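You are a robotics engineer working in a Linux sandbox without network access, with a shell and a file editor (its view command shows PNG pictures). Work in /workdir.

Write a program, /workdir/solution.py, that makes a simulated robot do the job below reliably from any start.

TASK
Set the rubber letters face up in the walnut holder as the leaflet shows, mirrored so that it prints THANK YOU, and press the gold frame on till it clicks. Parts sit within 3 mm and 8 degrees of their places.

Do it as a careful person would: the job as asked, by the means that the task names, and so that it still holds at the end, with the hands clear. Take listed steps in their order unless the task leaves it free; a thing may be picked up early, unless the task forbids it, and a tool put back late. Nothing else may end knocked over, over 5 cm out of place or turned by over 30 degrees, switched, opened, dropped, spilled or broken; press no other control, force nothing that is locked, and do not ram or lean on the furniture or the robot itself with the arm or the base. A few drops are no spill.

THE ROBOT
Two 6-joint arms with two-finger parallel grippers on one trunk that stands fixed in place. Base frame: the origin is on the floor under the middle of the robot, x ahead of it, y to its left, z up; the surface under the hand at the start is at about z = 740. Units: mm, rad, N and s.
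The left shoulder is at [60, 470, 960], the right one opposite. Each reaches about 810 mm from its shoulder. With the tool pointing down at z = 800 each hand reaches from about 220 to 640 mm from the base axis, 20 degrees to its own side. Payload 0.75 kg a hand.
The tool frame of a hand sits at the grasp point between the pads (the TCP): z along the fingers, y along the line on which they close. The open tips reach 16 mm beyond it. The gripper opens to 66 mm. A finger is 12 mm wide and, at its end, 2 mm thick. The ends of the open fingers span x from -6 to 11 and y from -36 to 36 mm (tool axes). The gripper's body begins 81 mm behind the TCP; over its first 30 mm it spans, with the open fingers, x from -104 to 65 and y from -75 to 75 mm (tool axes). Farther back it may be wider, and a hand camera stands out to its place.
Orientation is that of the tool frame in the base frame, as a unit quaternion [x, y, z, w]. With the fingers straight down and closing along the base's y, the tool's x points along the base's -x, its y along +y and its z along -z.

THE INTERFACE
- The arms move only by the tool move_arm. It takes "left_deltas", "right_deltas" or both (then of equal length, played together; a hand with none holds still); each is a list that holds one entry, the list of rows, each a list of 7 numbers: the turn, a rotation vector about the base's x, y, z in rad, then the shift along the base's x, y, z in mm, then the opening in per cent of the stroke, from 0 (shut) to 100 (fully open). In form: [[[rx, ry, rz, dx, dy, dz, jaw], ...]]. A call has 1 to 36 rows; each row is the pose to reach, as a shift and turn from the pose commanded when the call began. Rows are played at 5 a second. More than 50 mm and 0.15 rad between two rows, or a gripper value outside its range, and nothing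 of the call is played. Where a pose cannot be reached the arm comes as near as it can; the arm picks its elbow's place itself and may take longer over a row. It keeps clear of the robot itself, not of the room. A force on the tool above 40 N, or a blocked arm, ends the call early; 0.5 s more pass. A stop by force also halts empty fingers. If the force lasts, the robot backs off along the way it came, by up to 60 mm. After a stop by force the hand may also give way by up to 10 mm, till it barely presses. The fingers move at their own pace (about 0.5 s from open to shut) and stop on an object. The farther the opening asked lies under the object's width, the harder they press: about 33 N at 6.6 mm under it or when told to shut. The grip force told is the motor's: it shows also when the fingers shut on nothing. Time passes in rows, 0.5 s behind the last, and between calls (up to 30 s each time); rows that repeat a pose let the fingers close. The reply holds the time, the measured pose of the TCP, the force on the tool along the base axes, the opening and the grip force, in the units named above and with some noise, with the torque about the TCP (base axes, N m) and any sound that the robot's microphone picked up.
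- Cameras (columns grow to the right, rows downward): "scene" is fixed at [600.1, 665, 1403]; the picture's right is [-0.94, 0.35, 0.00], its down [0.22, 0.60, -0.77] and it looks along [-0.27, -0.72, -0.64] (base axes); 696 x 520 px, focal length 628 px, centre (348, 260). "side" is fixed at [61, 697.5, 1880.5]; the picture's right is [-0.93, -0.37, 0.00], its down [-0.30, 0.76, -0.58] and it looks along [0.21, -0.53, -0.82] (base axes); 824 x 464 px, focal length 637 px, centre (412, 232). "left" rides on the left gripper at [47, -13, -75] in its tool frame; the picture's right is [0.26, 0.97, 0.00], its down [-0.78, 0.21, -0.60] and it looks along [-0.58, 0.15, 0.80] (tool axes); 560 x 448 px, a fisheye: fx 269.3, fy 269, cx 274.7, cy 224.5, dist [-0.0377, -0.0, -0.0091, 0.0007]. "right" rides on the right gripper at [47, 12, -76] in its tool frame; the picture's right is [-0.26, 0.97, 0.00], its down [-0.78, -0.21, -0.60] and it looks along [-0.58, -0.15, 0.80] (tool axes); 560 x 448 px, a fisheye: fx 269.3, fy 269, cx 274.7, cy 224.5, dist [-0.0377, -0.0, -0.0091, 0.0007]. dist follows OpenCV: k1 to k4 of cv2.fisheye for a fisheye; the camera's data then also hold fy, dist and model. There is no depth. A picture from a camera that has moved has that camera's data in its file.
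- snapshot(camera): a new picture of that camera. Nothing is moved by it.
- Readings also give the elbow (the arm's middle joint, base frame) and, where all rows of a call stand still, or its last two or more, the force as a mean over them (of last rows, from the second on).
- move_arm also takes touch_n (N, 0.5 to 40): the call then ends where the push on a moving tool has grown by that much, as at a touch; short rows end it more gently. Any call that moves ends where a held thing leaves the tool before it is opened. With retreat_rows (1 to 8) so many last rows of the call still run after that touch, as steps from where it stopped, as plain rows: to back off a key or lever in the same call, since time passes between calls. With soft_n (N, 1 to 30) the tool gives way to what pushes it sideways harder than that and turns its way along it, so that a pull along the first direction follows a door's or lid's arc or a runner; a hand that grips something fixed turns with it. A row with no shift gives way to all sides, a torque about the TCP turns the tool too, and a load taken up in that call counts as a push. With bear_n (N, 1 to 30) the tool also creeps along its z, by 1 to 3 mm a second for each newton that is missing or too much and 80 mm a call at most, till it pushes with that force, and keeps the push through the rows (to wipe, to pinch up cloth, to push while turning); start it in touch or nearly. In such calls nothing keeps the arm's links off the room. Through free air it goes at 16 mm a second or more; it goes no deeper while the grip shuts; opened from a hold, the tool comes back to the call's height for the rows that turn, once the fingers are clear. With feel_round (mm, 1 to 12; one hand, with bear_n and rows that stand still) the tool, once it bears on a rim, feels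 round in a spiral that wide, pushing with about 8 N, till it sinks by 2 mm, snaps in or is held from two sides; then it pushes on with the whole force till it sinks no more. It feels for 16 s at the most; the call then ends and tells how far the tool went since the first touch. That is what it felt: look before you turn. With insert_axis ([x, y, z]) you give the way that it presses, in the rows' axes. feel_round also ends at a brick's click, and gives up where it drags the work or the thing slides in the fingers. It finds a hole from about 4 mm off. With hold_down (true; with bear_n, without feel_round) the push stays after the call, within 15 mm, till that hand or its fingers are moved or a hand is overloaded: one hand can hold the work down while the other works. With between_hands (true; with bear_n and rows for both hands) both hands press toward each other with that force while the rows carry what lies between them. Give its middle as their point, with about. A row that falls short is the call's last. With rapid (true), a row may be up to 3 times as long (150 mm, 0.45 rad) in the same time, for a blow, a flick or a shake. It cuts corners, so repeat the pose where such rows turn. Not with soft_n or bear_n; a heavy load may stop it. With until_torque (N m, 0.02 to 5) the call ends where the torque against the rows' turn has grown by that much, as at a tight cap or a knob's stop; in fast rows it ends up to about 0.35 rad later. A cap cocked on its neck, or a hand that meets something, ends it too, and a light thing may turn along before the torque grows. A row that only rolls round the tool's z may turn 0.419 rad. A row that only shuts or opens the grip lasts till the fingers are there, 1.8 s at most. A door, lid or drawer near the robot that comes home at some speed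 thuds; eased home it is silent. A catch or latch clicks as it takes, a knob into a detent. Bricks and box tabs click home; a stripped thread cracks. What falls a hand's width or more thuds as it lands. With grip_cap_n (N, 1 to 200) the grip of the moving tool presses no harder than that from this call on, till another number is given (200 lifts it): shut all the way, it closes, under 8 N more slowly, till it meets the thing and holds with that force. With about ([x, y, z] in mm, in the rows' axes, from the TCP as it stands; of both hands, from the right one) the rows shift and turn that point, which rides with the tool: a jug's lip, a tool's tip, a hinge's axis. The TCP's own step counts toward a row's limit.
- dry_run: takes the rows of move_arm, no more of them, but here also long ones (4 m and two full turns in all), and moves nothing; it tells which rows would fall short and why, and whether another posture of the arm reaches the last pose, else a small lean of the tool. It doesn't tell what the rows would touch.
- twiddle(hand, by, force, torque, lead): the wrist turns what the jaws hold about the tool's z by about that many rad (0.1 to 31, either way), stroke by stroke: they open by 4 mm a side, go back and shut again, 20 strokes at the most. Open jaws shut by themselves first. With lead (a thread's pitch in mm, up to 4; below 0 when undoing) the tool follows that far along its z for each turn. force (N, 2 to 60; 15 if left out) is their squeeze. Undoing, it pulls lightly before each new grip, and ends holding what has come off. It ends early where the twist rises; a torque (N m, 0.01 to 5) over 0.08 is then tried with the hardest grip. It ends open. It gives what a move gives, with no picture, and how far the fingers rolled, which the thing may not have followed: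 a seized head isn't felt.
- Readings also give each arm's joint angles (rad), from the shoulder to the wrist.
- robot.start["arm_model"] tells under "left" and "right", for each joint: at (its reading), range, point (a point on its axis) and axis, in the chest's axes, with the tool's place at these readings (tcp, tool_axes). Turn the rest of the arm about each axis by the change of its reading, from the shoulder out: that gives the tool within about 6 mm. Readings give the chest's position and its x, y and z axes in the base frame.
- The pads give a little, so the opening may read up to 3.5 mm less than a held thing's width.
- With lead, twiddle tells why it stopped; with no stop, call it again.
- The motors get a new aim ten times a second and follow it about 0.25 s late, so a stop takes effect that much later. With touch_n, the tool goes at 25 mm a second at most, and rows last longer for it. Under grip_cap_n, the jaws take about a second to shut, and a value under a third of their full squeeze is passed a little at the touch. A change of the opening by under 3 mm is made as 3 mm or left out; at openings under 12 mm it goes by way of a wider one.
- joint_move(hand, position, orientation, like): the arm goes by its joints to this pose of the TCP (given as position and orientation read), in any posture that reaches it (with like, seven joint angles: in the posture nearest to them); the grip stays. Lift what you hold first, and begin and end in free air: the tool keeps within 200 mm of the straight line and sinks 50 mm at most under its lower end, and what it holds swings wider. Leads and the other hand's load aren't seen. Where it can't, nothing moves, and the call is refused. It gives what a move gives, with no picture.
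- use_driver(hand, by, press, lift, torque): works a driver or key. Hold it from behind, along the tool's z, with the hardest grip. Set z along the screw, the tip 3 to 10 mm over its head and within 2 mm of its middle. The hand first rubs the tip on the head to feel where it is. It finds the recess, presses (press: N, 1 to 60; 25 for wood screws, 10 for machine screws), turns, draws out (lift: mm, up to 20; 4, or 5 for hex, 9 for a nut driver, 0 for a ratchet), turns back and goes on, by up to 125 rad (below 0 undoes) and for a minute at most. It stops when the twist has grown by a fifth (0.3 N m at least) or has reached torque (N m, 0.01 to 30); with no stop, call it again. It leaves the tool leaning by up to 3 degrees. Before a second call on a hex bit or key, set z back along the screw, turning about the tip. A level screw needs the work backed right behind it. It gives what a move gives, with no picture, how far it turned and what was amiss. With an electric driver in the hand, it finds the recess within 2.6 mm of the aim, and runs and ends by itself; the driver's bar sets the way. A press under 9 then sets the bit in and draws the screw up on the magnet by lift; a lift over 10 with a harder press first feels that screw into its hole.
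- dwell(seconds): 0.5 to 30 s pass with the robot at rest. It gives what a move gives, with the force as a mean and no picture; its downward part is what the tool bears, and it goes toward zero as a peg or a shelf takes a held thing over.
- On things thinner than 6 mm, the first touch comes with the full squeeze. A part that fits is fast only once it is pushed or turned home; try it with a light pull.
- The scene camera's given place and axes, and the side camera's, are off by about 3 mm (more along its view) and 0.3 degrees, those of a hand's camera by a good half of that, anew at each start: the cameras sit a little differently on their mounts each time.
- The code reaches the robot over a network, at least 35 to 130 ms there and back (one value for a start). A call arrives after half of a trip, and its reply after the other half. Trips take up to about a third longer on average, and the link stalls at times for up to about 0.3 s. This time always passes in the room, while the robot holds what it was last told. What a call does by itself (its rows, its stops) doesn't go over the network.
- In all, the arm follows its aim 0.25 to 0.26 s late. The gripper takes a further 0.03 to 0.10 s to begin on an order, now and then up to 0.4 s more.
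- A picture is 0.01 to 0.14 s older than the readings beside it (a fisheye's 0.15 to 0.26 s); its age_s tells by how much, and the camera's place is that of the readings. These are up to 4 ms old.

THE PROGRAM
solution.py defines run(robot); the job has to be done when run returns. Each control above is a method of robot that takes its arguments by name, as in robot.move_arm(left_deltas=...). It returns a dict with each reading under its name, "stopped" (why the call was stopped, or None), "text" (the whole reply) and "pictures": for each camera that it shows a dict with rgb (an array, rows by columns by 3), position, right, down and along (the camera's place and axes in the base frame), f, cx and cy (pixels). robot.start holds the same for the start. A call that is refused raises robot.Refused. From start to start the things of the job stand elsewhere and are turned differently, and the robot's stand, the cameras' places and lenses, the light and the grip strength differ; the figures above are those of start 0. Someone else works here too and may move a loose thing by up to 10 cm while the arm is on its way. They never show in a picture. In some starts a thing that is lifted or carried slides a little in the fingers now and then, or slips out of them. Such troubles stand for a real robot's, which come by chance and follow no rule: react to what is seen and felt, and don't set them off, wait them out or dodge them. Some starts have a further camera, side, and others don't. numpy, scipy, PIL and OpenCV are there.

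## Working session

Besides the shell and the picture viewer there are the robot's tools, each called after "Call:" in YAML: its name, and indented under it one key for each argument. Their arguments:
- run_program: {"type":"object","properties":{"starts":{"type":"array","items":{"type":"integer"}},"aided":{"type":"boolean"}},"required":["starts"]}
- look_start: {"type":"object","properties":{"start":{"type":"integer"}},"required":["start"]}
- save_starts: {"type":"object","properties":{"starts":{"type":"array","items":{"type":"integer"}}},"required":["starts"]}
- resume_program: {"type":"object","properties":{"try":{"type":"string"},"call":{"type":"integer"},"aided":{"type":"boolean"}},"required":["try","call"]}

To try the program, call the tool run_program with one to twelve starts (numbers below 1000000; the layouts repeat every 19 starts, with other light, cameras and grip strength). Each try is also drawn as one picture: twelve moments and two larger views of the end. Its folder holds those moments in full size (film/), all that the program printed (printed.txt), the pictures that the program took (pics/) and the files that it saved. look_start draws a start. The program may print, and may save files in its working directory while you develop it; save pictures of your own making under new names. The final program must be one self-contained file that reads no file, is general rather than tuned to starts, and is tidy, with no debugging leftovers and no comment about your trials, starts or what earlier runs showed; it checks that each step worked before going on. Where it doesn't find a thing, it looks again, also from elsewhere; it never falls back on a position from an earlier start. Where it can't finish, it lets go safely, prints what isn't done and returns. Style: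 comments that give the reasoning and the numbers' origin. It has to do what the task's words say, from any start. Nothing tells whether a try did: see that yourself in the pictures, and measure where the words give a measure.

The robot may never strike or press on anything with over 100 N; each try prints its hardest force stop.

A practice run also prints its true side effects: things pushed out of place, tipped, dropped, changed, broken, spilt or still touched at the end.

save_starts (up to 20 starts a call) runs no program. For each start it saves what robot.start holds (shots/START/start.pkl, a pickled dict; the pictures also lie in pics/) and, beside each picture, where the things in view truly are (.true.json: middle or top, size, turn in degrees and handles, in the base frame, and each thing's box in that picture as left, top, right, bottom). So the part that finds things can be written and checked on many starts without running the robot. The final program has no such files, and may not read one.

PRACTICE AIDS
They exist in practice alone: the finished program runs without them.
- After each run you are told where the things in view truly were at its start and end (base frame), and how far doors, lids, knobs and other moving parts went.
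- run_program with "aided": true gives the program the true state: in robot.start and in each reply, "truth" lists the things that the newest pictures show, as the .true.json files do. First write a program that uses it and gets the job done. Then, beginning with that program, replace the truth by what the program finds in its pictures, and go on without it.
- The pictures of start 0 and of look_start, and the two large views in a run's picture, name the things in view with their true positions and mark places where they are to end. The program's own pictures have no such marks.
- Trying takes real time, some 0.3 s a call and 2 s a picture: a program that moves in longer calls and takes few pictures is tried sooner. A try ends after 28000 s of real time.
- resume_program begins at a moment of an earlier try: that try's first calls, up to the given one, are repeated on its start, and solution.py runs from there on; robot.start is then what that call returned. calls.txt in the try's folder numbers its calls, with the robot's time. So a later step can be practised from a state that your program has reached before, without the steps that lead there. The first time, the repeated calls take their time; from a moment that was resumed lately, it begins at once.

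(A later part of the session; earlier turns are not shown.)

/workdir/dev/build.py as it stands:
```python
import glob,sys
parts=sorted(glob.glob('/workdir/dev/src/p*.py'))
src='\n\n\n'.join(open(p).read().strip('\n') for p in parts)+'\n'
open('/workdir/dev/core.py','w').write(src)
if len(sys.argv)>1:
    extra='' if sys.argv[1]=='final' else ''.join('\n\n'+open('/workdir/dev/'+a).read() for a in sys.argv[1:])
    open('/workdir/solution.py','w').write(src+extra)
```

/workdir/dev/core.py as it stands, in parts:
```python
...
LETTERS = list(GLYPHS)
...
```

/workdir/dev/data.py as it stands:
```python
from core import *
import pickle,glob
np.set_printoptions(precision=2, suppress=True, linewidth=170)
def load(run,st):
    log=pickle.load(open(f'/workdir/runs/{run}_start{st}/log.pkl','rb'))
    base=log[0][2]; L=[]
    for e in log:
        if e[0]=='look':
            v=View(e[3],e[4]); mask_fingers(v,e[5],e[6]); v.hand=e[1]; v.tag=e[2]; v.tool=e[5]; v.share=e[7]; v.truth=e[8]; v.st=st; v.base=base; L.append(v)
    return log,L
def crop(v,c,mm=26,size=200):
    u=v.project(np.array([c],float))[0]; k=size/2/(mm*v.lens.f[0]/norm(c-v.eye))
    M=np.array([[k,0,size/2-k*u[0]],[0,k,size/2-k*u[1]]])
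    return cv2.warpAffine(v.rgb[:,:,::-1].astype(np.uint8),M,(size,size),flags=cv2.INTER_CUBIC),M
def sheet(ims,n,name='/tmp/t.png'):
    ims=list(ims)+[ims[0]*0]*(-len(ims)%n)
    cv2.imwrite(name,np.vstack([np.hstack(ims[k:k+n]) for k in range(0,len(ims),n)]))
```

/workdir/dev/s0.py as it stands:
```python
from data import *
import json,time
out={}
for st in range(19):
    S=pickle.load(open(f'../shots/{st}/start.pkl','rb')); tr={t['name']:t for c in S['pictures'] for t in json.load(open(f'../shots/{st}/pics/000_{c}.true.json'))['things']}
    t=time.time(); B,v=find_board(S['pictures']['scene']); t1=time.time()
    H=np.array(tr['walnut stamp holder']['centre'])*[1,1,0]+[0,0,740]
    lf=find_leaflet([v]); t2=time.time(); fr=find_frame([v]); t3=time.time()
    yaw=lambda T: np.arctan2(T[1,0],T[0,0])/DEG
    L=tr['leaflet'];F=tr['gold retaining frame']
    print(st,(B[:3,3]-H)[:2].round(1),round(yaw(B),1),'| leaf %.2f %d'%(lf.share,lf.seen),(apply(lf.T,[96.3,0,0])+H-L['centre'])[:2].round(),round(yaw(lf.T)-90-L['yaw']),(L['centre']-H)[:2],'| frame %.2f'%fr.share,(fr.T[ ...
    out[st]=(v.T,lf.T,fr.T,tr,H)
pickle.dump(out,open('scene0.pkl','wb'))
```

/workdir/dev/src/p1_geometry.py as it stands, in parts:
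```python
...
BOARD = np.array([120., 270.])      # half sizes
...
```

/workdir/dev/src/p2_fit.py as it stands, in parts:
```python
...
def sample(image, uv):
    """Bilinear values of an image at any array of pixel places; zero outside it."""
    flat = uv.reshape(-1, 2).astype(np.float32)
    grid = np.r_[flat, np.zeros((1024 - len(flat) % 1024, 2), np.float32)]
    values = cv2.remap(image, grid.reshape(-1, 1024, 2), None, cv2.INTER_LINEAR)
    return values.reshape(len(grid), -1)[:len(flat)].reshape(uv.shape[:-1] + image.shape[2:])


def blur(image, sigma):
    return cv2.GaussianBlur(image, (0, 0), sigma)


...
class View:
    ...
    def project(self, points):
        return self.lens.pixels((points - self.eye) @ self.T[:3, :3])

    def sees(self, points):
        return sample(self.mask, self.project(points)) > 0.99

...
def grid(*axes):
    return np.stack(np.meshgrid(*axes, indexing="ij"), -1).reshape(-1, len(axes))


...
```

```bash
cd /workdir/dev; python3 - <<'E'
import json
for st in (0,1,5):
    for c in ('scene','side','left','right'):
        try:
            j=json.load(open(f'../shots/{st}/pics/000_{c}.true.json'))
        except Exception as e: print(st,c,e); continue
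        print(st,c,[t['name'] for t in j['things']])
j=json.load(open(f'../shots/1/pics/000_scene.true.json'))
for t in j['things']: print(t)
E
ls ../shots/0/pics
```

```text
0 scene ['letter t block', 'letter h block', 'letter a block', 'letter n block', 'letter k block', 'maple leaf block', 'letter y block', 'letter o block', 'letter u block', 'gold retaining frame', 'walnut stamp holder', 'letter stamp board', 'leaf-stamped t-shirt']
0 side ['letter t block', 'letter h block', 'letter a block', 'letter n block', 'letter k block', 'maple leaf block', 'letter y block', 'letter o block', 'letter u block', 'gold retaining frame', 'walnut stamp holder', 'letter stamp board', 'leaf-stamped t-shirt']
0 left ['letter t block', 'letter h block', 'letter a block', 'letter n block', 'letter k block', 'maple leaf block', 'letter y block', 'letter o block', 'letter u block', 'gold retaining frame', 'walnut stamp holder', 'letter stamp board', 'leaf-stamped t-shirt']
0 right ['letter t block', 'letter h block', 'letter a block', 'letter n block', 'letter k block', 'maple leaf block', 'letter y block', 'letter o block', 'letter u block', 'gold retaining frame', 'walnut stamp holder', 'letter stamp board', 'leaf-stamped t-shirt']
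1 scene ['letter t block', 'letter h block', 'letter a block', 'letter n block', 'letter k block', 'maple leaf block', 'letter y block', 'letter o block', 'letter u block', 'gold retaining frame', 'walnut stamp holder', 'letter stamp board', 'leaflet', 'leaf-stamped t-shirt']
1 side ['letter t block', 'letter h block', 'letter a block', 'letter n block', 'letter k block', 'maple leaf block', 'letter y block', 'letter o block', 'letter u block', 'gold retaining frame', 'walnut stamp holder', 'letter stamp board', 'leaflet', 'leaf-stamped t-shirt']
1 left ['letter t block', 'letter h block', 'letter a block', 'letter n block', 'letter k block', 'maple leaf block', 'letter y block', 'letter o block', 'letter u block', 'gold retaining frame', 'walnut stamp holder', 'letter stamp board', 'leaflet', 'leaf-stamped t-shirt']
1 right ['letter t block', 'letter h block', 'letter a block', 'letter n block', 'letter k block', 'maple leaf block', 'letter y block', 'letter o block', 'letter u block', 'gold retaining frame', 'walnut stamp holder', 'letter stamp board', 'leaflet', 'leaf-stamped t-shirt']
5 scene ['letter t block', 'letter h block', 'letter a block', 'letter n block', 'letter k block', 'maple leaf block', 'letter y block', 'letter o block', 'letter u block', 'gold retaining frame', 'walnut stamp holder', 'letter stamp board', 'leaflet', 'leaf-stamped t-shirt']
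5 side ['letter t block', 'letter h block', 'letter a block', 'letter n block', 'letter k block', 'maple leaf block', 'letter y block', 'letter o block', 'letter u block', 'gold retaining frame', 'walnut stamp holder', 'letter stamp board', 'leaflet', 'leaf-stamped t-shirt']
5 left ['letter t block', 'letter h block', 'letter a block', 'letter n block', 'letter k block', 'maple leaf block', 'letter y block', 'letter o block', 'letter u block', 'gold retaining frame', 'walnut stamp holder', 'letter stamp board', 'leaflet', 'leaf-stamped t-shirt']
5 right ['letter t block', 'letter h block', 'letter a block', 'letter n block', 'letter k block', 'maple leaf block', 'letter y block', 'letter o block', 'letter u block', 'gold retaining frame', 'walnut stamp holder', 'letter stamp board', 'leaflet', 'leaf-stamped t-shirt']
{'name': 'letter t block', 'centre': [270.0, 161.0, 749.0], 'size': [18.0, 24.0, 28.0], 'yaw': 48.0, 'tilt': 90, 'foot_top_z': [740.0, 758.0], 'box': [222, 235, 243, 253]}
{'name': 'letter h block', 'centre': [526.0, -220.0, 764.0], 'size': [18.0, 24.0, 28.0], 'yaw': 146.0, 'tilt': 0, 'foot_top_z': [750.0, 778.0], 'box': [486, 344, 504, 373]}
{'name': 'letter a block', 'centre': [362.0, -334.0, 764.0], 'size': [18.0, 24.0, 28.0], 'yaw': -99.0, 'tilt': 0, 'foot_top_z': [750.0, 778.0], 'box': [394, 445, 420, 478]}
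{'name': 'letter n block', 'centre': [371.0, -76.0, 764.0], 'size': [18.0, 24.0, 28.0], 'yaw': 154.0, 'tilt': 0, 'foot_top_z': [750.0, 778.0], 'box': [332, 301, 347, 327]}
{'name': 'letter k block', 'centre': [515.0, -321.0, 764.0], 'size': [18.0, 24.0, 28.0], 'yaw': 84.0, 'tilt': 0, 'foot_top_z': [750.0, 778.0], 'box': [515, 403, 543, 433]}
{'name': 'maple leaf block', 'centre': [301.0, -19.0, 764.0], 'size': [18.0, 24.0, 28.0], 'yaw': 56.0, 'tilt': 0, 'foot_top_z': [750.0, 778.0], 'box': [268, 287, 289, 312]}
{'name': 'letter y block', 'centre': [397.0, 100.0, 764.0], 'size': [18.0, 24.0, 28.0], 'yaw': 75.0, 'tilt': 0, 'foot_top_z': [750.0, 778.0], 'box': [312, 232, 328, 253]}
{'name': 'letter o block', 'centre': [373.0, -232.0, 764.0], 'size': [18.0, 24.0, 28.0], 'yaw': -117.0, 'tilt': 0, 'foot_top_z': [750.0, 778.0], 'box': [371, 379, 394, 407]}
{'name': 'letter u block', 'centre': [566.0, 162.0, 749.0], 'size': [18.0, 24.0, 28.0], 'yaw': 63.0, 'tilt': 90, 'foot_top_z': [740.0, 758.0], 'box': [395, 204, 415, 223]}
{'name': 'gold retaining frame', 'centre': [505.0, -65.0, 757.0], 'size': [230.0, 50.0, 14.0], 'yaw': -90.0, 'tilt': 0, 'foot_top_z': [750.0, 764.0], 'box': [382, 243, 483, 353]}
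{'name': 'walnut stamp holder', 'centre': [420.0, -65.0, 765.0], 'size': [224.0, 44.0, 30.0], 'yaw': -90.0, 'tilt': 0, 'foot_top_z': [750.0, 780.0], 'box': [331, 246, 419, 363]}
{'name': 'letter stamp board', 'centre': [420.0, -65.0, 749.0], 'size': [540.0, 240.0, 18.0], 'yaw': -90.0, 'tilt': 0, 'foot_top_z': [740.0, 758.0], 'box': [245, 203, 553, 489]}
{'name': 'leaflet', 'centre': [688.0, -103.0, 873.0], 'size': [420.0, 193.0, 265.0], 'yaw': -91.0, 'tilt': 0, 'foot_top_z': [740.0, 1005.0], 'box': [435, 62, 696, 411]}
{'name': 'leaf-stamped t-shirt', 'centre': [448.0, -506.0, 770.0], 'corners': [[346.0, -508.0, 788.0], [445.0, -604.0, 756.0], [563.0, -533.0, 742.0], [481.0, -407.0, 745.0]], 'top_z': 834.0, 'own_corners': [[467.0, -458.0, 742.0], [462.0, -523.0, 741.0], [465.0, -590.0, 741.0], [409.0, -444.0, 741.0]], 'lies_open': 0.21, 'neck': [437.0, -559.0, 767.0], 'box': [465, 498, 644, 520]}
000_left.json
000_left.png
000_left.true.json
000_right.json
000_right.png
000_right.true.json
000_scene.json
000_scene.png
000_scene.true.json
000_side.json
000_side.png
000_side.true.json
```

View /workdir/start0/pics/000_scene.png

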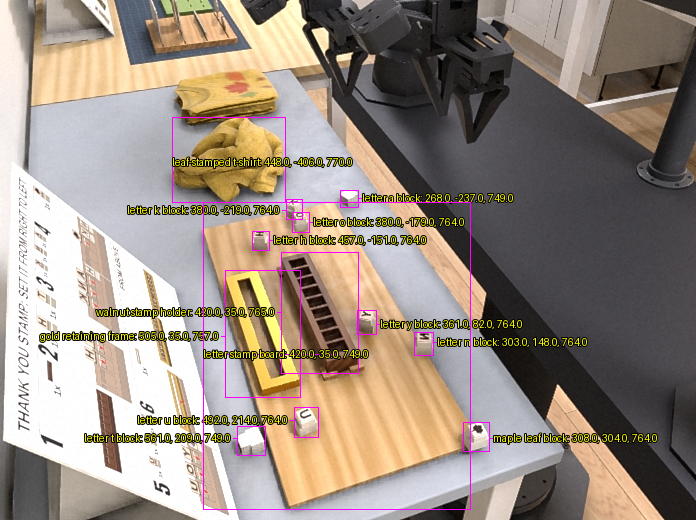

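```bash
cd /workdir/dev; sed -i "s/L=tr\['leaflet'\];/L=tr.get('leaflet',{'centre':np.zeros(3),'yaw':0});/" s0.py; python3 build.py; time python3 s0.py
```

```text
0 [-3.2 -1.2] -0.0 | leaf 0.51 70 [706. 103.] -89 [-420.  -35.] | frame 0.72 [ 1. 13.] 0 [1.4 0.6 1. ]
1 [ 2.4 -0.1] -0.1 | leaf 0.66 64 [ 0. -1.] 0 [268. -38.] | frame 0.79 [ 1. -8.] 0 [1.4 0.6 1. ]
2 [11.4 -2.3] 0.5 | leaf 0.44 75 [-1.  0.] 0 [249.  25.] | frame 0.39 [-15.  10.] 0 [1.4 0.6 1.1]
3 [0.4 3.4] -0.1 | leaf 0.49 67 [7. 5.] 1 [264. -36.] | frame 0.78 [  0. -10.] 0 [1.4 0.6 1. ]
4 [-2.9 -1.1] -0.0 | leaf 0.49 47 [47. 41.] 2 [242. -69.] | frame 0.80 [  0. -13.] 0 [1.5 0.6 1.1]
5 [-1.1 -0.1] -0.3 | leaf 0.50 67 [ 32. -31.] -3 [264.  -9.] | frame 0.77 [-1. 14.] -180 [1.5 0.6 1.1]
6 [ 7.6 -2.2] -0.1 | leaf 0.76 53 [ 0. -1.] 0 [265. -61.] | frame 0.74 [  1. -13.] 0 [1.4 0.6 1. ]
7 [ 2.3 -7.6] 0.0 | leaf 0.55 63 [ 6. -8.] -1 [253. -72.] | frame 0.69 [ 0. 11.] 0 [1.4 0.6 1. ]
8 [-0.6 -0.4] 0.1 | leaf 0.55 60 [ 6. -6.] 0 [ 249. -103.] | frame 0.73 [ 0. 13.] 0 [1.3 0.5 1. ]
9 [10.7  0.5] 0.3 | leaf 0.18 59 [ -55. -164.] -5 [266. -76.] | frame 0.45 [-15.   9.] 0 [1.3 0.5 1. ]
10 [ 0.3 -5.9] 0.0 | leaf 0.60 75 [ 2. -1.] 0 [270.  15.] | frame 0.50 [-14.   9.] 0 [1.2 0.5 1. ]
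11 [ 2.2 -0.3] 0.1 | leaf 0.58 63 [1. 0.] 0 [274. -86.] | frame 0.69 [0. 8.] 0 [1.3 0.5 1. ]
12 [-5.6 -5.3] 0.0 | leaf 0.78 59 [-0. -0.] 0 [240. -72.] | frame 0.71 [ 0. -8.] 0 [1.3 0.5 1. ]
13 [-2.9  2.2] 0.1 | leaf 0.81 58 [-0. -4.] 1 [251.  41.] | frame 0.74 [ 1. -9.] 0 [1.3 0.5 1. ]
14 [-1.2  3.8] 0.2 | leaf 0.63 64 [ 0. -1.] 1 [277.  -1.] | frame 0.66 [  0. -13.] 0 [1.3 0.5 1. ]
15 [ 3.8 -8. ] 0.3 | leaf 0.58 55 [  7. -10.] -1 [281. -84.] | frame 0.76 [ 0. 13.] 0 [1.2 0.5 1. ]
16 [-6.1 -2.7] -0.3 | leaf 0.57 63 [ 4. -2.] -1 [247.  75.] | frame 0.73 [ 2. 13.] -180 [1.3 0.5 1. ]
17 [ 1.8 -0.3] 0.3 | leaf 0.75 58 [ 747. -114.] -90 [-470.   15.] | frame 0.64 [  1. -13.] 0 [1.3 0.5 1. ]
18 [-4.3 -7.3] -0.2 | leaf 0.62 70 [10. -6.] -1 [265. -56.] | frame 0.68 [ 0. 13.] 0 [1.3 0.6 1. ]
real	0m55.473s
user	1m1.941s
sys	0m0.785s
```

```bash
cd /workdir/dev; cat x1.py | head -40; python3 - <<'E'
from data import *
ims=[]
for st in (12,6,2,15,4,9):
    log,L=load('006',st)
    print(st,[(v.hand[0],v.tag if isinstance(v.tag,str) else v.tag[0]) for v in L][:14],len(L))
    ims.append([v for v in L if v.tag=='survey'][[12,6,2,15,4,9].index(st)%3].rgb[:,:,::-1].astype(np.uint8))
sheet(ims,3)
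E
```

```text
import pickle
np.set_printoptions(precision=2, suppress=True, linewidth=170)
LOG=[]
class Spy:
    def __init__(s,r): s.r=r; s.start=r.start; s.truth={}; s.take(r.start)
    def take(s,o):
        for t in o.get('truth') or []: s.truth[t['name']]=t
    def __getattr__(s,n):
        def f(**k):
            o=getattr(s.r,n)(**k); s.take(o); s.last=o; return o
        return f
_play=Arm.play
def play(self,goals,hold=1):
    q0=self.q.copy()
    way=_play(self,goals,hold)
    LOG.append(('play',self.hand,q0,np.array(goals),self.aim,self.q,way,self.reply))
    return way
Arm.play=play
DOWN=np.diag([-1.,1,-1])
def run(robot):
    try: go(Spy(robot))
    finally: pickle.dump(LOG,open('log.pkl','wb'))
def go(robot):
    H=robot.truth['walnut stamp holder']['centre']; base=pose(p=[-H[0],-H[1],-740])
    LOG.append(('start',robot.start,base))
    arms={h:Arm(robot,h,base) for h in ('left','right')}
    def look(a,tag,pic=None):
        v=a.view(pic); T0=v.T.copy()
        f=place_view(a,v,0,[box([60,-115,10],[110,115,24])])
        d=step_between(T0,v.T,T0[:3,3])
        print(a.hand[0],tag,'%.2f %d'%(f.share,f.seen),d[:3],d[3:]/DEG)
        LOG.append(('look',a.hand,tag,pic or robot.last['pictures'][a.hand],v.T,a.tool,a.width,f.share,dict(robot.truth),a.q))
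    def park(a):
        s=1 if a.hand=='left' else -1
        a.follow([shifted(a.tool,[0,0,max(0,150-a.tool[2,3])]),base@pose(rz(-s*0.5)@DOWN,[290,380*s,1000])])
    for h,a in arms.items(): look(a,'start',robot.start['pictures'][h]); park(a)
    for h,s in (('left',1),('right',-1)):
        a=arms[h]
        for p,yaw,t in (([-110,100*s,170],-s*0.3,0),([-40,120*s,140],-s*1.4,0),([-20,200*s,140],s*0.8,0),([0,60*s,120],-s*1.5,-0.4),([0,100*s,120],s*1.3,0.4)):
            T=pose(rz(yaw)@ry(t)@DOWN,p)
12 [('l', 'start'), ('r', 'start'), ('l', 'survey'), ('l', 'survey'), ('l', 'survey'), ('l', 'survey'), ('l', 'survey'), ('l', 'letter t block'), ('l', 'letter t block'), ('l', 'letter t block'), ('l', 'maple leaf block'), ('l', 'maple leaf block'), ('l', 'maple leaf block'), ('l', 'maple leaf block')] 47
6 [('l', 'start'), ('r', 'start'), ('l', 'survey'), ('l', 'survey'), ('l', 'survey'), ('l', 'survey'), ('l', 'survey'), ('l', 'letter t block'), ('l', 'letter t block'), ('l', 'letter t block'), ('l', 'letter t block'), ('l', 'letter n block'), ('l', 'letter n block'), ('l', 'letter n block')] 45
2 [('l', 'start'), ('r', 'start'), ('l', 'survey'), ('l', 'survey'), ('l', 'survey'), ('l', 'survey'), ('l', 'survey'), ('l', 'letter t block'), ('l', 'letter t block'), ('l', 'letter t block'), ('l', 'letter t block'), ('l', 'letter y block'), ('l', 'letter y block'), ('l', 'letter y block')] 44
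15 [('l', 'start'), ('r', 'start'), ('l', 'survey'), ('l', 'survey'), ('l', 'survey'), ('l', 'survey'), ('l', 'survey'), ('l', 'letter t block'), ('l', 'letter t block'), ('l', 'letter t block'), ('l', 'letter t block'), ('l', 'letter n block'), ('l', 'letter n block'), ('l', 'letter n block')] 48
4 [('l', 'start'), ('r', 'start'), ('l', 'survey'), ('l', 'survey'), ('l', 'survey'), ('l', 'survey'), ('l', 'survey'), ('l', 'letter t block'), ('l', 'letter t block'), ('l', 'letter t block'), ('l', 'letter t block'), ('l', 'letter n block'), ('l', 'letter n block'), ('l', 'letter n block')] 48
9 [('l', 'start'), ('r', 'start'), ('l', 'survey'), ('l', 'survey'), ('l', 'survey'), ('l', 'survey'), ('l', 'survey'), ('l', 'letter t block'), ('l', 'letter t block'), ('l', 'letter t block'), ('l', 'letter t block'), ('l', 'letter n block'), ('l', 'letter n block'), ('l', 'letter n block')] 47
```

View /tmp/t.png

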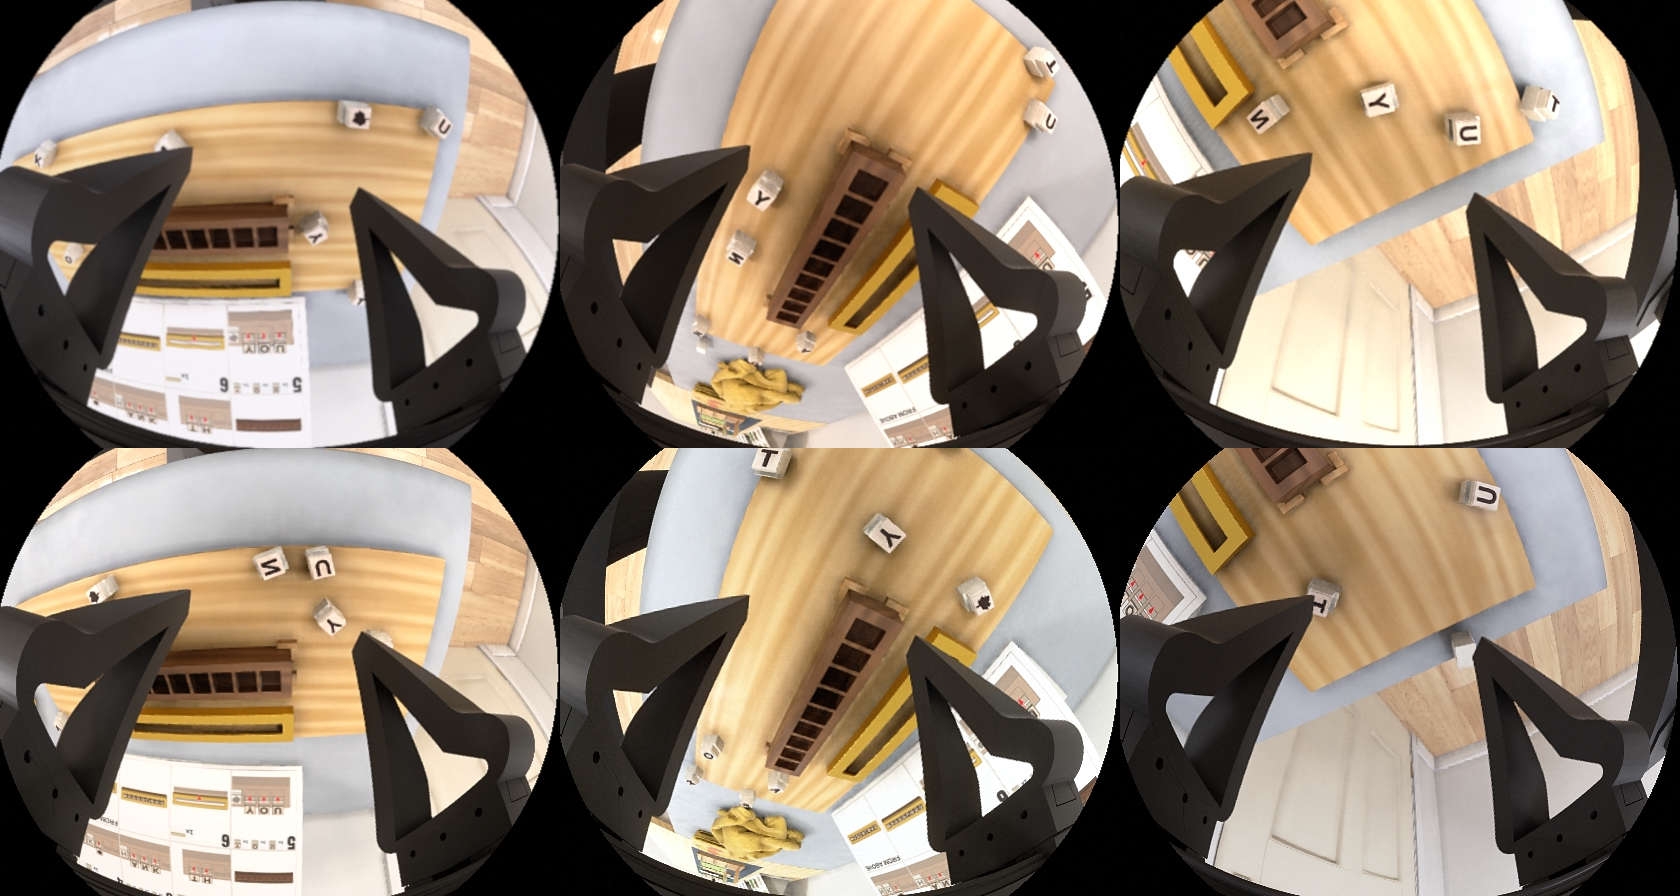

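```bash
cd /workdir/dev; cat > lay.py <<'E'
from data import *
import json
NAMES=dict(zip(LETTERS,['letter t block','letter h block','letter a block','letter n block','letter k block','maple leaf block','letter y block','letter o block','letter u block']))
def layout(st):
    tr={}
    for f in glob.glob(f'/workdir/shots/{st}/pics/*.true.json'):
        for t in json.load(open(f))['things']: tr[t['name']]=t
    H=np.array(tr['walnut stamp holder']['centre'])*[1,1,0]+[0,0,740]
    return tr,H
if __name__=='__main__':
    im=np.full((2*480,2*860,3),255,np.uint8)
    P=lambda x,y:(int(2*(430-y)),int(2*(240-x)))
    cv2.rectangle(im,P(120,270),P(-120,-270),(0,150,200),1); cv2.rectangle(im,P(22,112),P(-22,-112),(0,50,100),1);cv2.rectangle(im,P(110,115),P(60,-115),(0,200,200),1)
    for st in range(19):
        tr,H=layout(st); s=''
        for l,n in NAMES.items():
            if n not in tr: s+=f' MISSING {l}'; continue
            t=tr[n]; c=t['centre']-H
            col=(0,0,0) if t['tilt']==0 else (0,0,255)
            cv2.circle(im,P(*c[:2]),14,col,1); cv2.putText(im,f'{st}{l[0]}',np.add(P(*c[:2]),[-12,4]),0,.4,col)
            if t['tilt']: s+=f" {l}{c.astype(int).tolist()}t{t['tilt']}"
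        F=tr['gold retaining frame']; L=tr.get('leaflet')
        print(st,H[:2].astype(int),'F',(F['centre']-H)[:2].astype(int),int(F['yaw']+90),'L',L and ((L['centre']-H)[:2]-[96,0]).astype(int),L and int(L['yaw']+90),s)
    cv2.imwrite('/tmp/t.png',im)
E
python3 lay.py
```

```text
0 [420  35] F [85  0] 0 L None None  T[141, 174, 9]t90 A[-152, -272, 9]t90
1 [420 -65] F [85  0] 0 L [172 -38] -1  T[-150, 226, 9]t90 U[146, 227, 9]t90
2 [ 420 -115] F [85  0] 0 L [153  25] -3  T[-133, 236, 19]t28 O[-142, -162, 9]t90
3 [420  35] F [85  0] 0 L [168 -36] -3  H[60, -308, 12]t90 leaf[-142, 203, 9]t90
4 [420 -65] F [85  0] 0 L [146 -69] -2  N[-111, 297, 9]t90
5 [ 420 -115] F [ 88 -34] 186 L [168  -9] 3  U[-159, 268, 12]t90
6 [420  35] F [85  0] 0 L [169 -61] -2  K[-102, -316, 14]t180
7 [370  35] F [85  0] 0 L [157 -72] 6  A[79, -306, 9]t90
8 [ 470 -115] F [85  0] 0 L [ 153 -103] 0  K[-60, -299, 9]t90 leaf[2, 307, 12]t107
9 [420 -65] F [85  0] 0 L [170 -76] 6  N[-35, 298, 12]t90
10 [420 -15] F [85  0] 0 L [174  15] 3  H[73, -288, 9]t90 U[-143, 191, 9]t90
11 [370  35] F [85  0] 0 L [178 -86] -3  H[101, -307, 9]t90
12 [420 -65] F [85  0] 0 L [144 -72] 2 
13 [420 -15] F [85  0] 0 L [155  41] -3  T[-153, 142, 12]t90
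14 [420  35] F [85  0] 0 L [181  -1] 1  T[136, 228, 9]t90 K[-118, -294, 9]t90
15 [420  35] F [85  0] 0 L [185 -84] -3 
16 [470 -15] F [90 29] 174 L [151  75] -2  T[-31, 302, 9]t90 H[82, -299, 9]t90 A[-146, -122, 9]t90
17 [470 -15] F [85  0] 0 L None None  A[83, -283, 19]t28 N[-144, 97, 9]t90
18 [ 470 -115] F [85  0] 0 L [169 -56] 8  A[-154, -201, 9]t90
```

View /tmp/t.png

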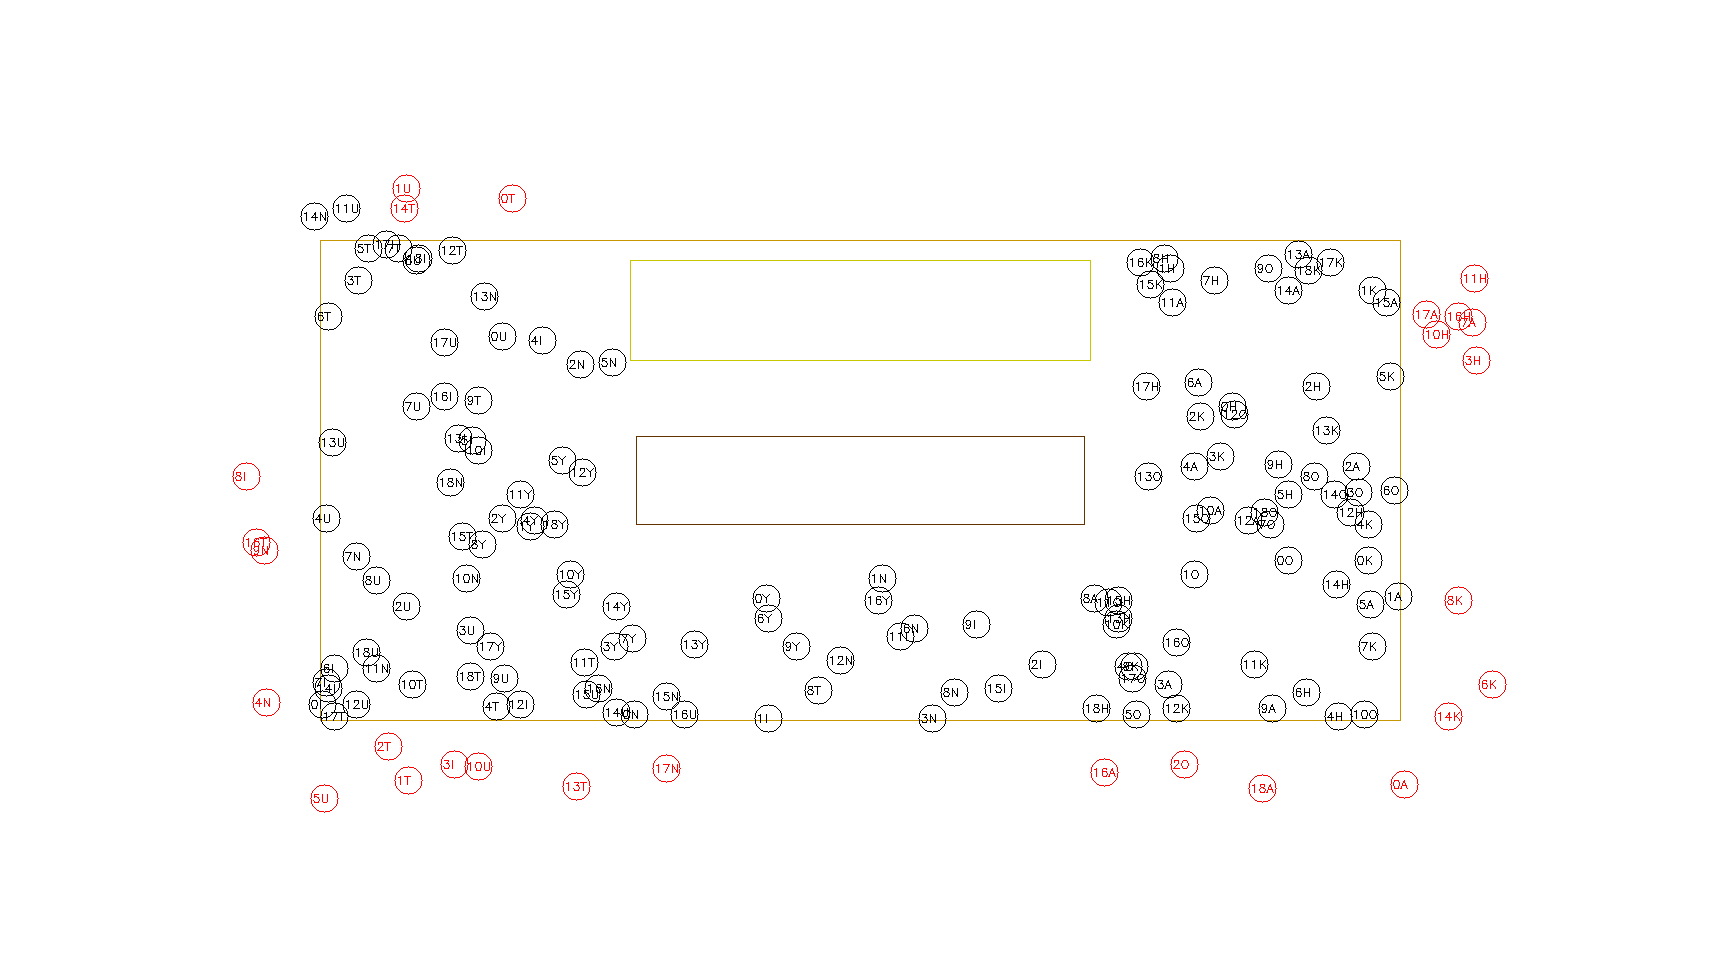

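```bash
cd /workdir/dev; cat > c0.py <<'E'
from data import *
ims=[]
for st,k in ((12,0),(6,1),(2,2),(4,1),(9,2),(15,7)):
    log,L=load('006',st); v=[v for v in L if v.tag=='survey'][k]
    lg=np.log(blur(v.rgb,.8)+10); w=lg[...,0]-lg[...,2]; g=lg[...,1]-lg[...,2]; b=lg.mean(2)
    P=grid(np.arange(-160,161,8.),np.arange(-310,311,8.),[0.]); d=np.abs(P[:,:2])-BOARD; on=d.max(1)<-6; off=d.max(1)>6
    P[on,2]=10; s=v.sees(P); uv=v.project(P)
    wb,wt=[np.median(sample(w,uv[m&s])) for m in (on,off)]; bb,bt=[np.median(sample(b,uv[m&s])) for m in (on,off)]
    print(st,wb,wt,bb,bt)
    n=(w-wt)/(wb-wt)
    ims.append(cv2.applyColorMap(np.clip((n+.2)/1.2*255,0,255).astype(np.uint8),cv2.COLORMAP_TURBO)*(v.mask[...,None]>0))
sheet(ims,3)
E
python3 c0.py
```

```text
12 0.55557066 -0.060358435 5.0800667 5.3757615
6 0.6336101 0.054151803 5.164162 5.3105445
2 0.60593176 0.009804491 5.133994 5.3542156
4 0.53006953 -0.0032702796 5.179423 5.3714323
9 0.53250605 -0.0630132 4.9761305 5.19435
15 0.4947949 -0.04482153 5.3049226 5.4422617
```

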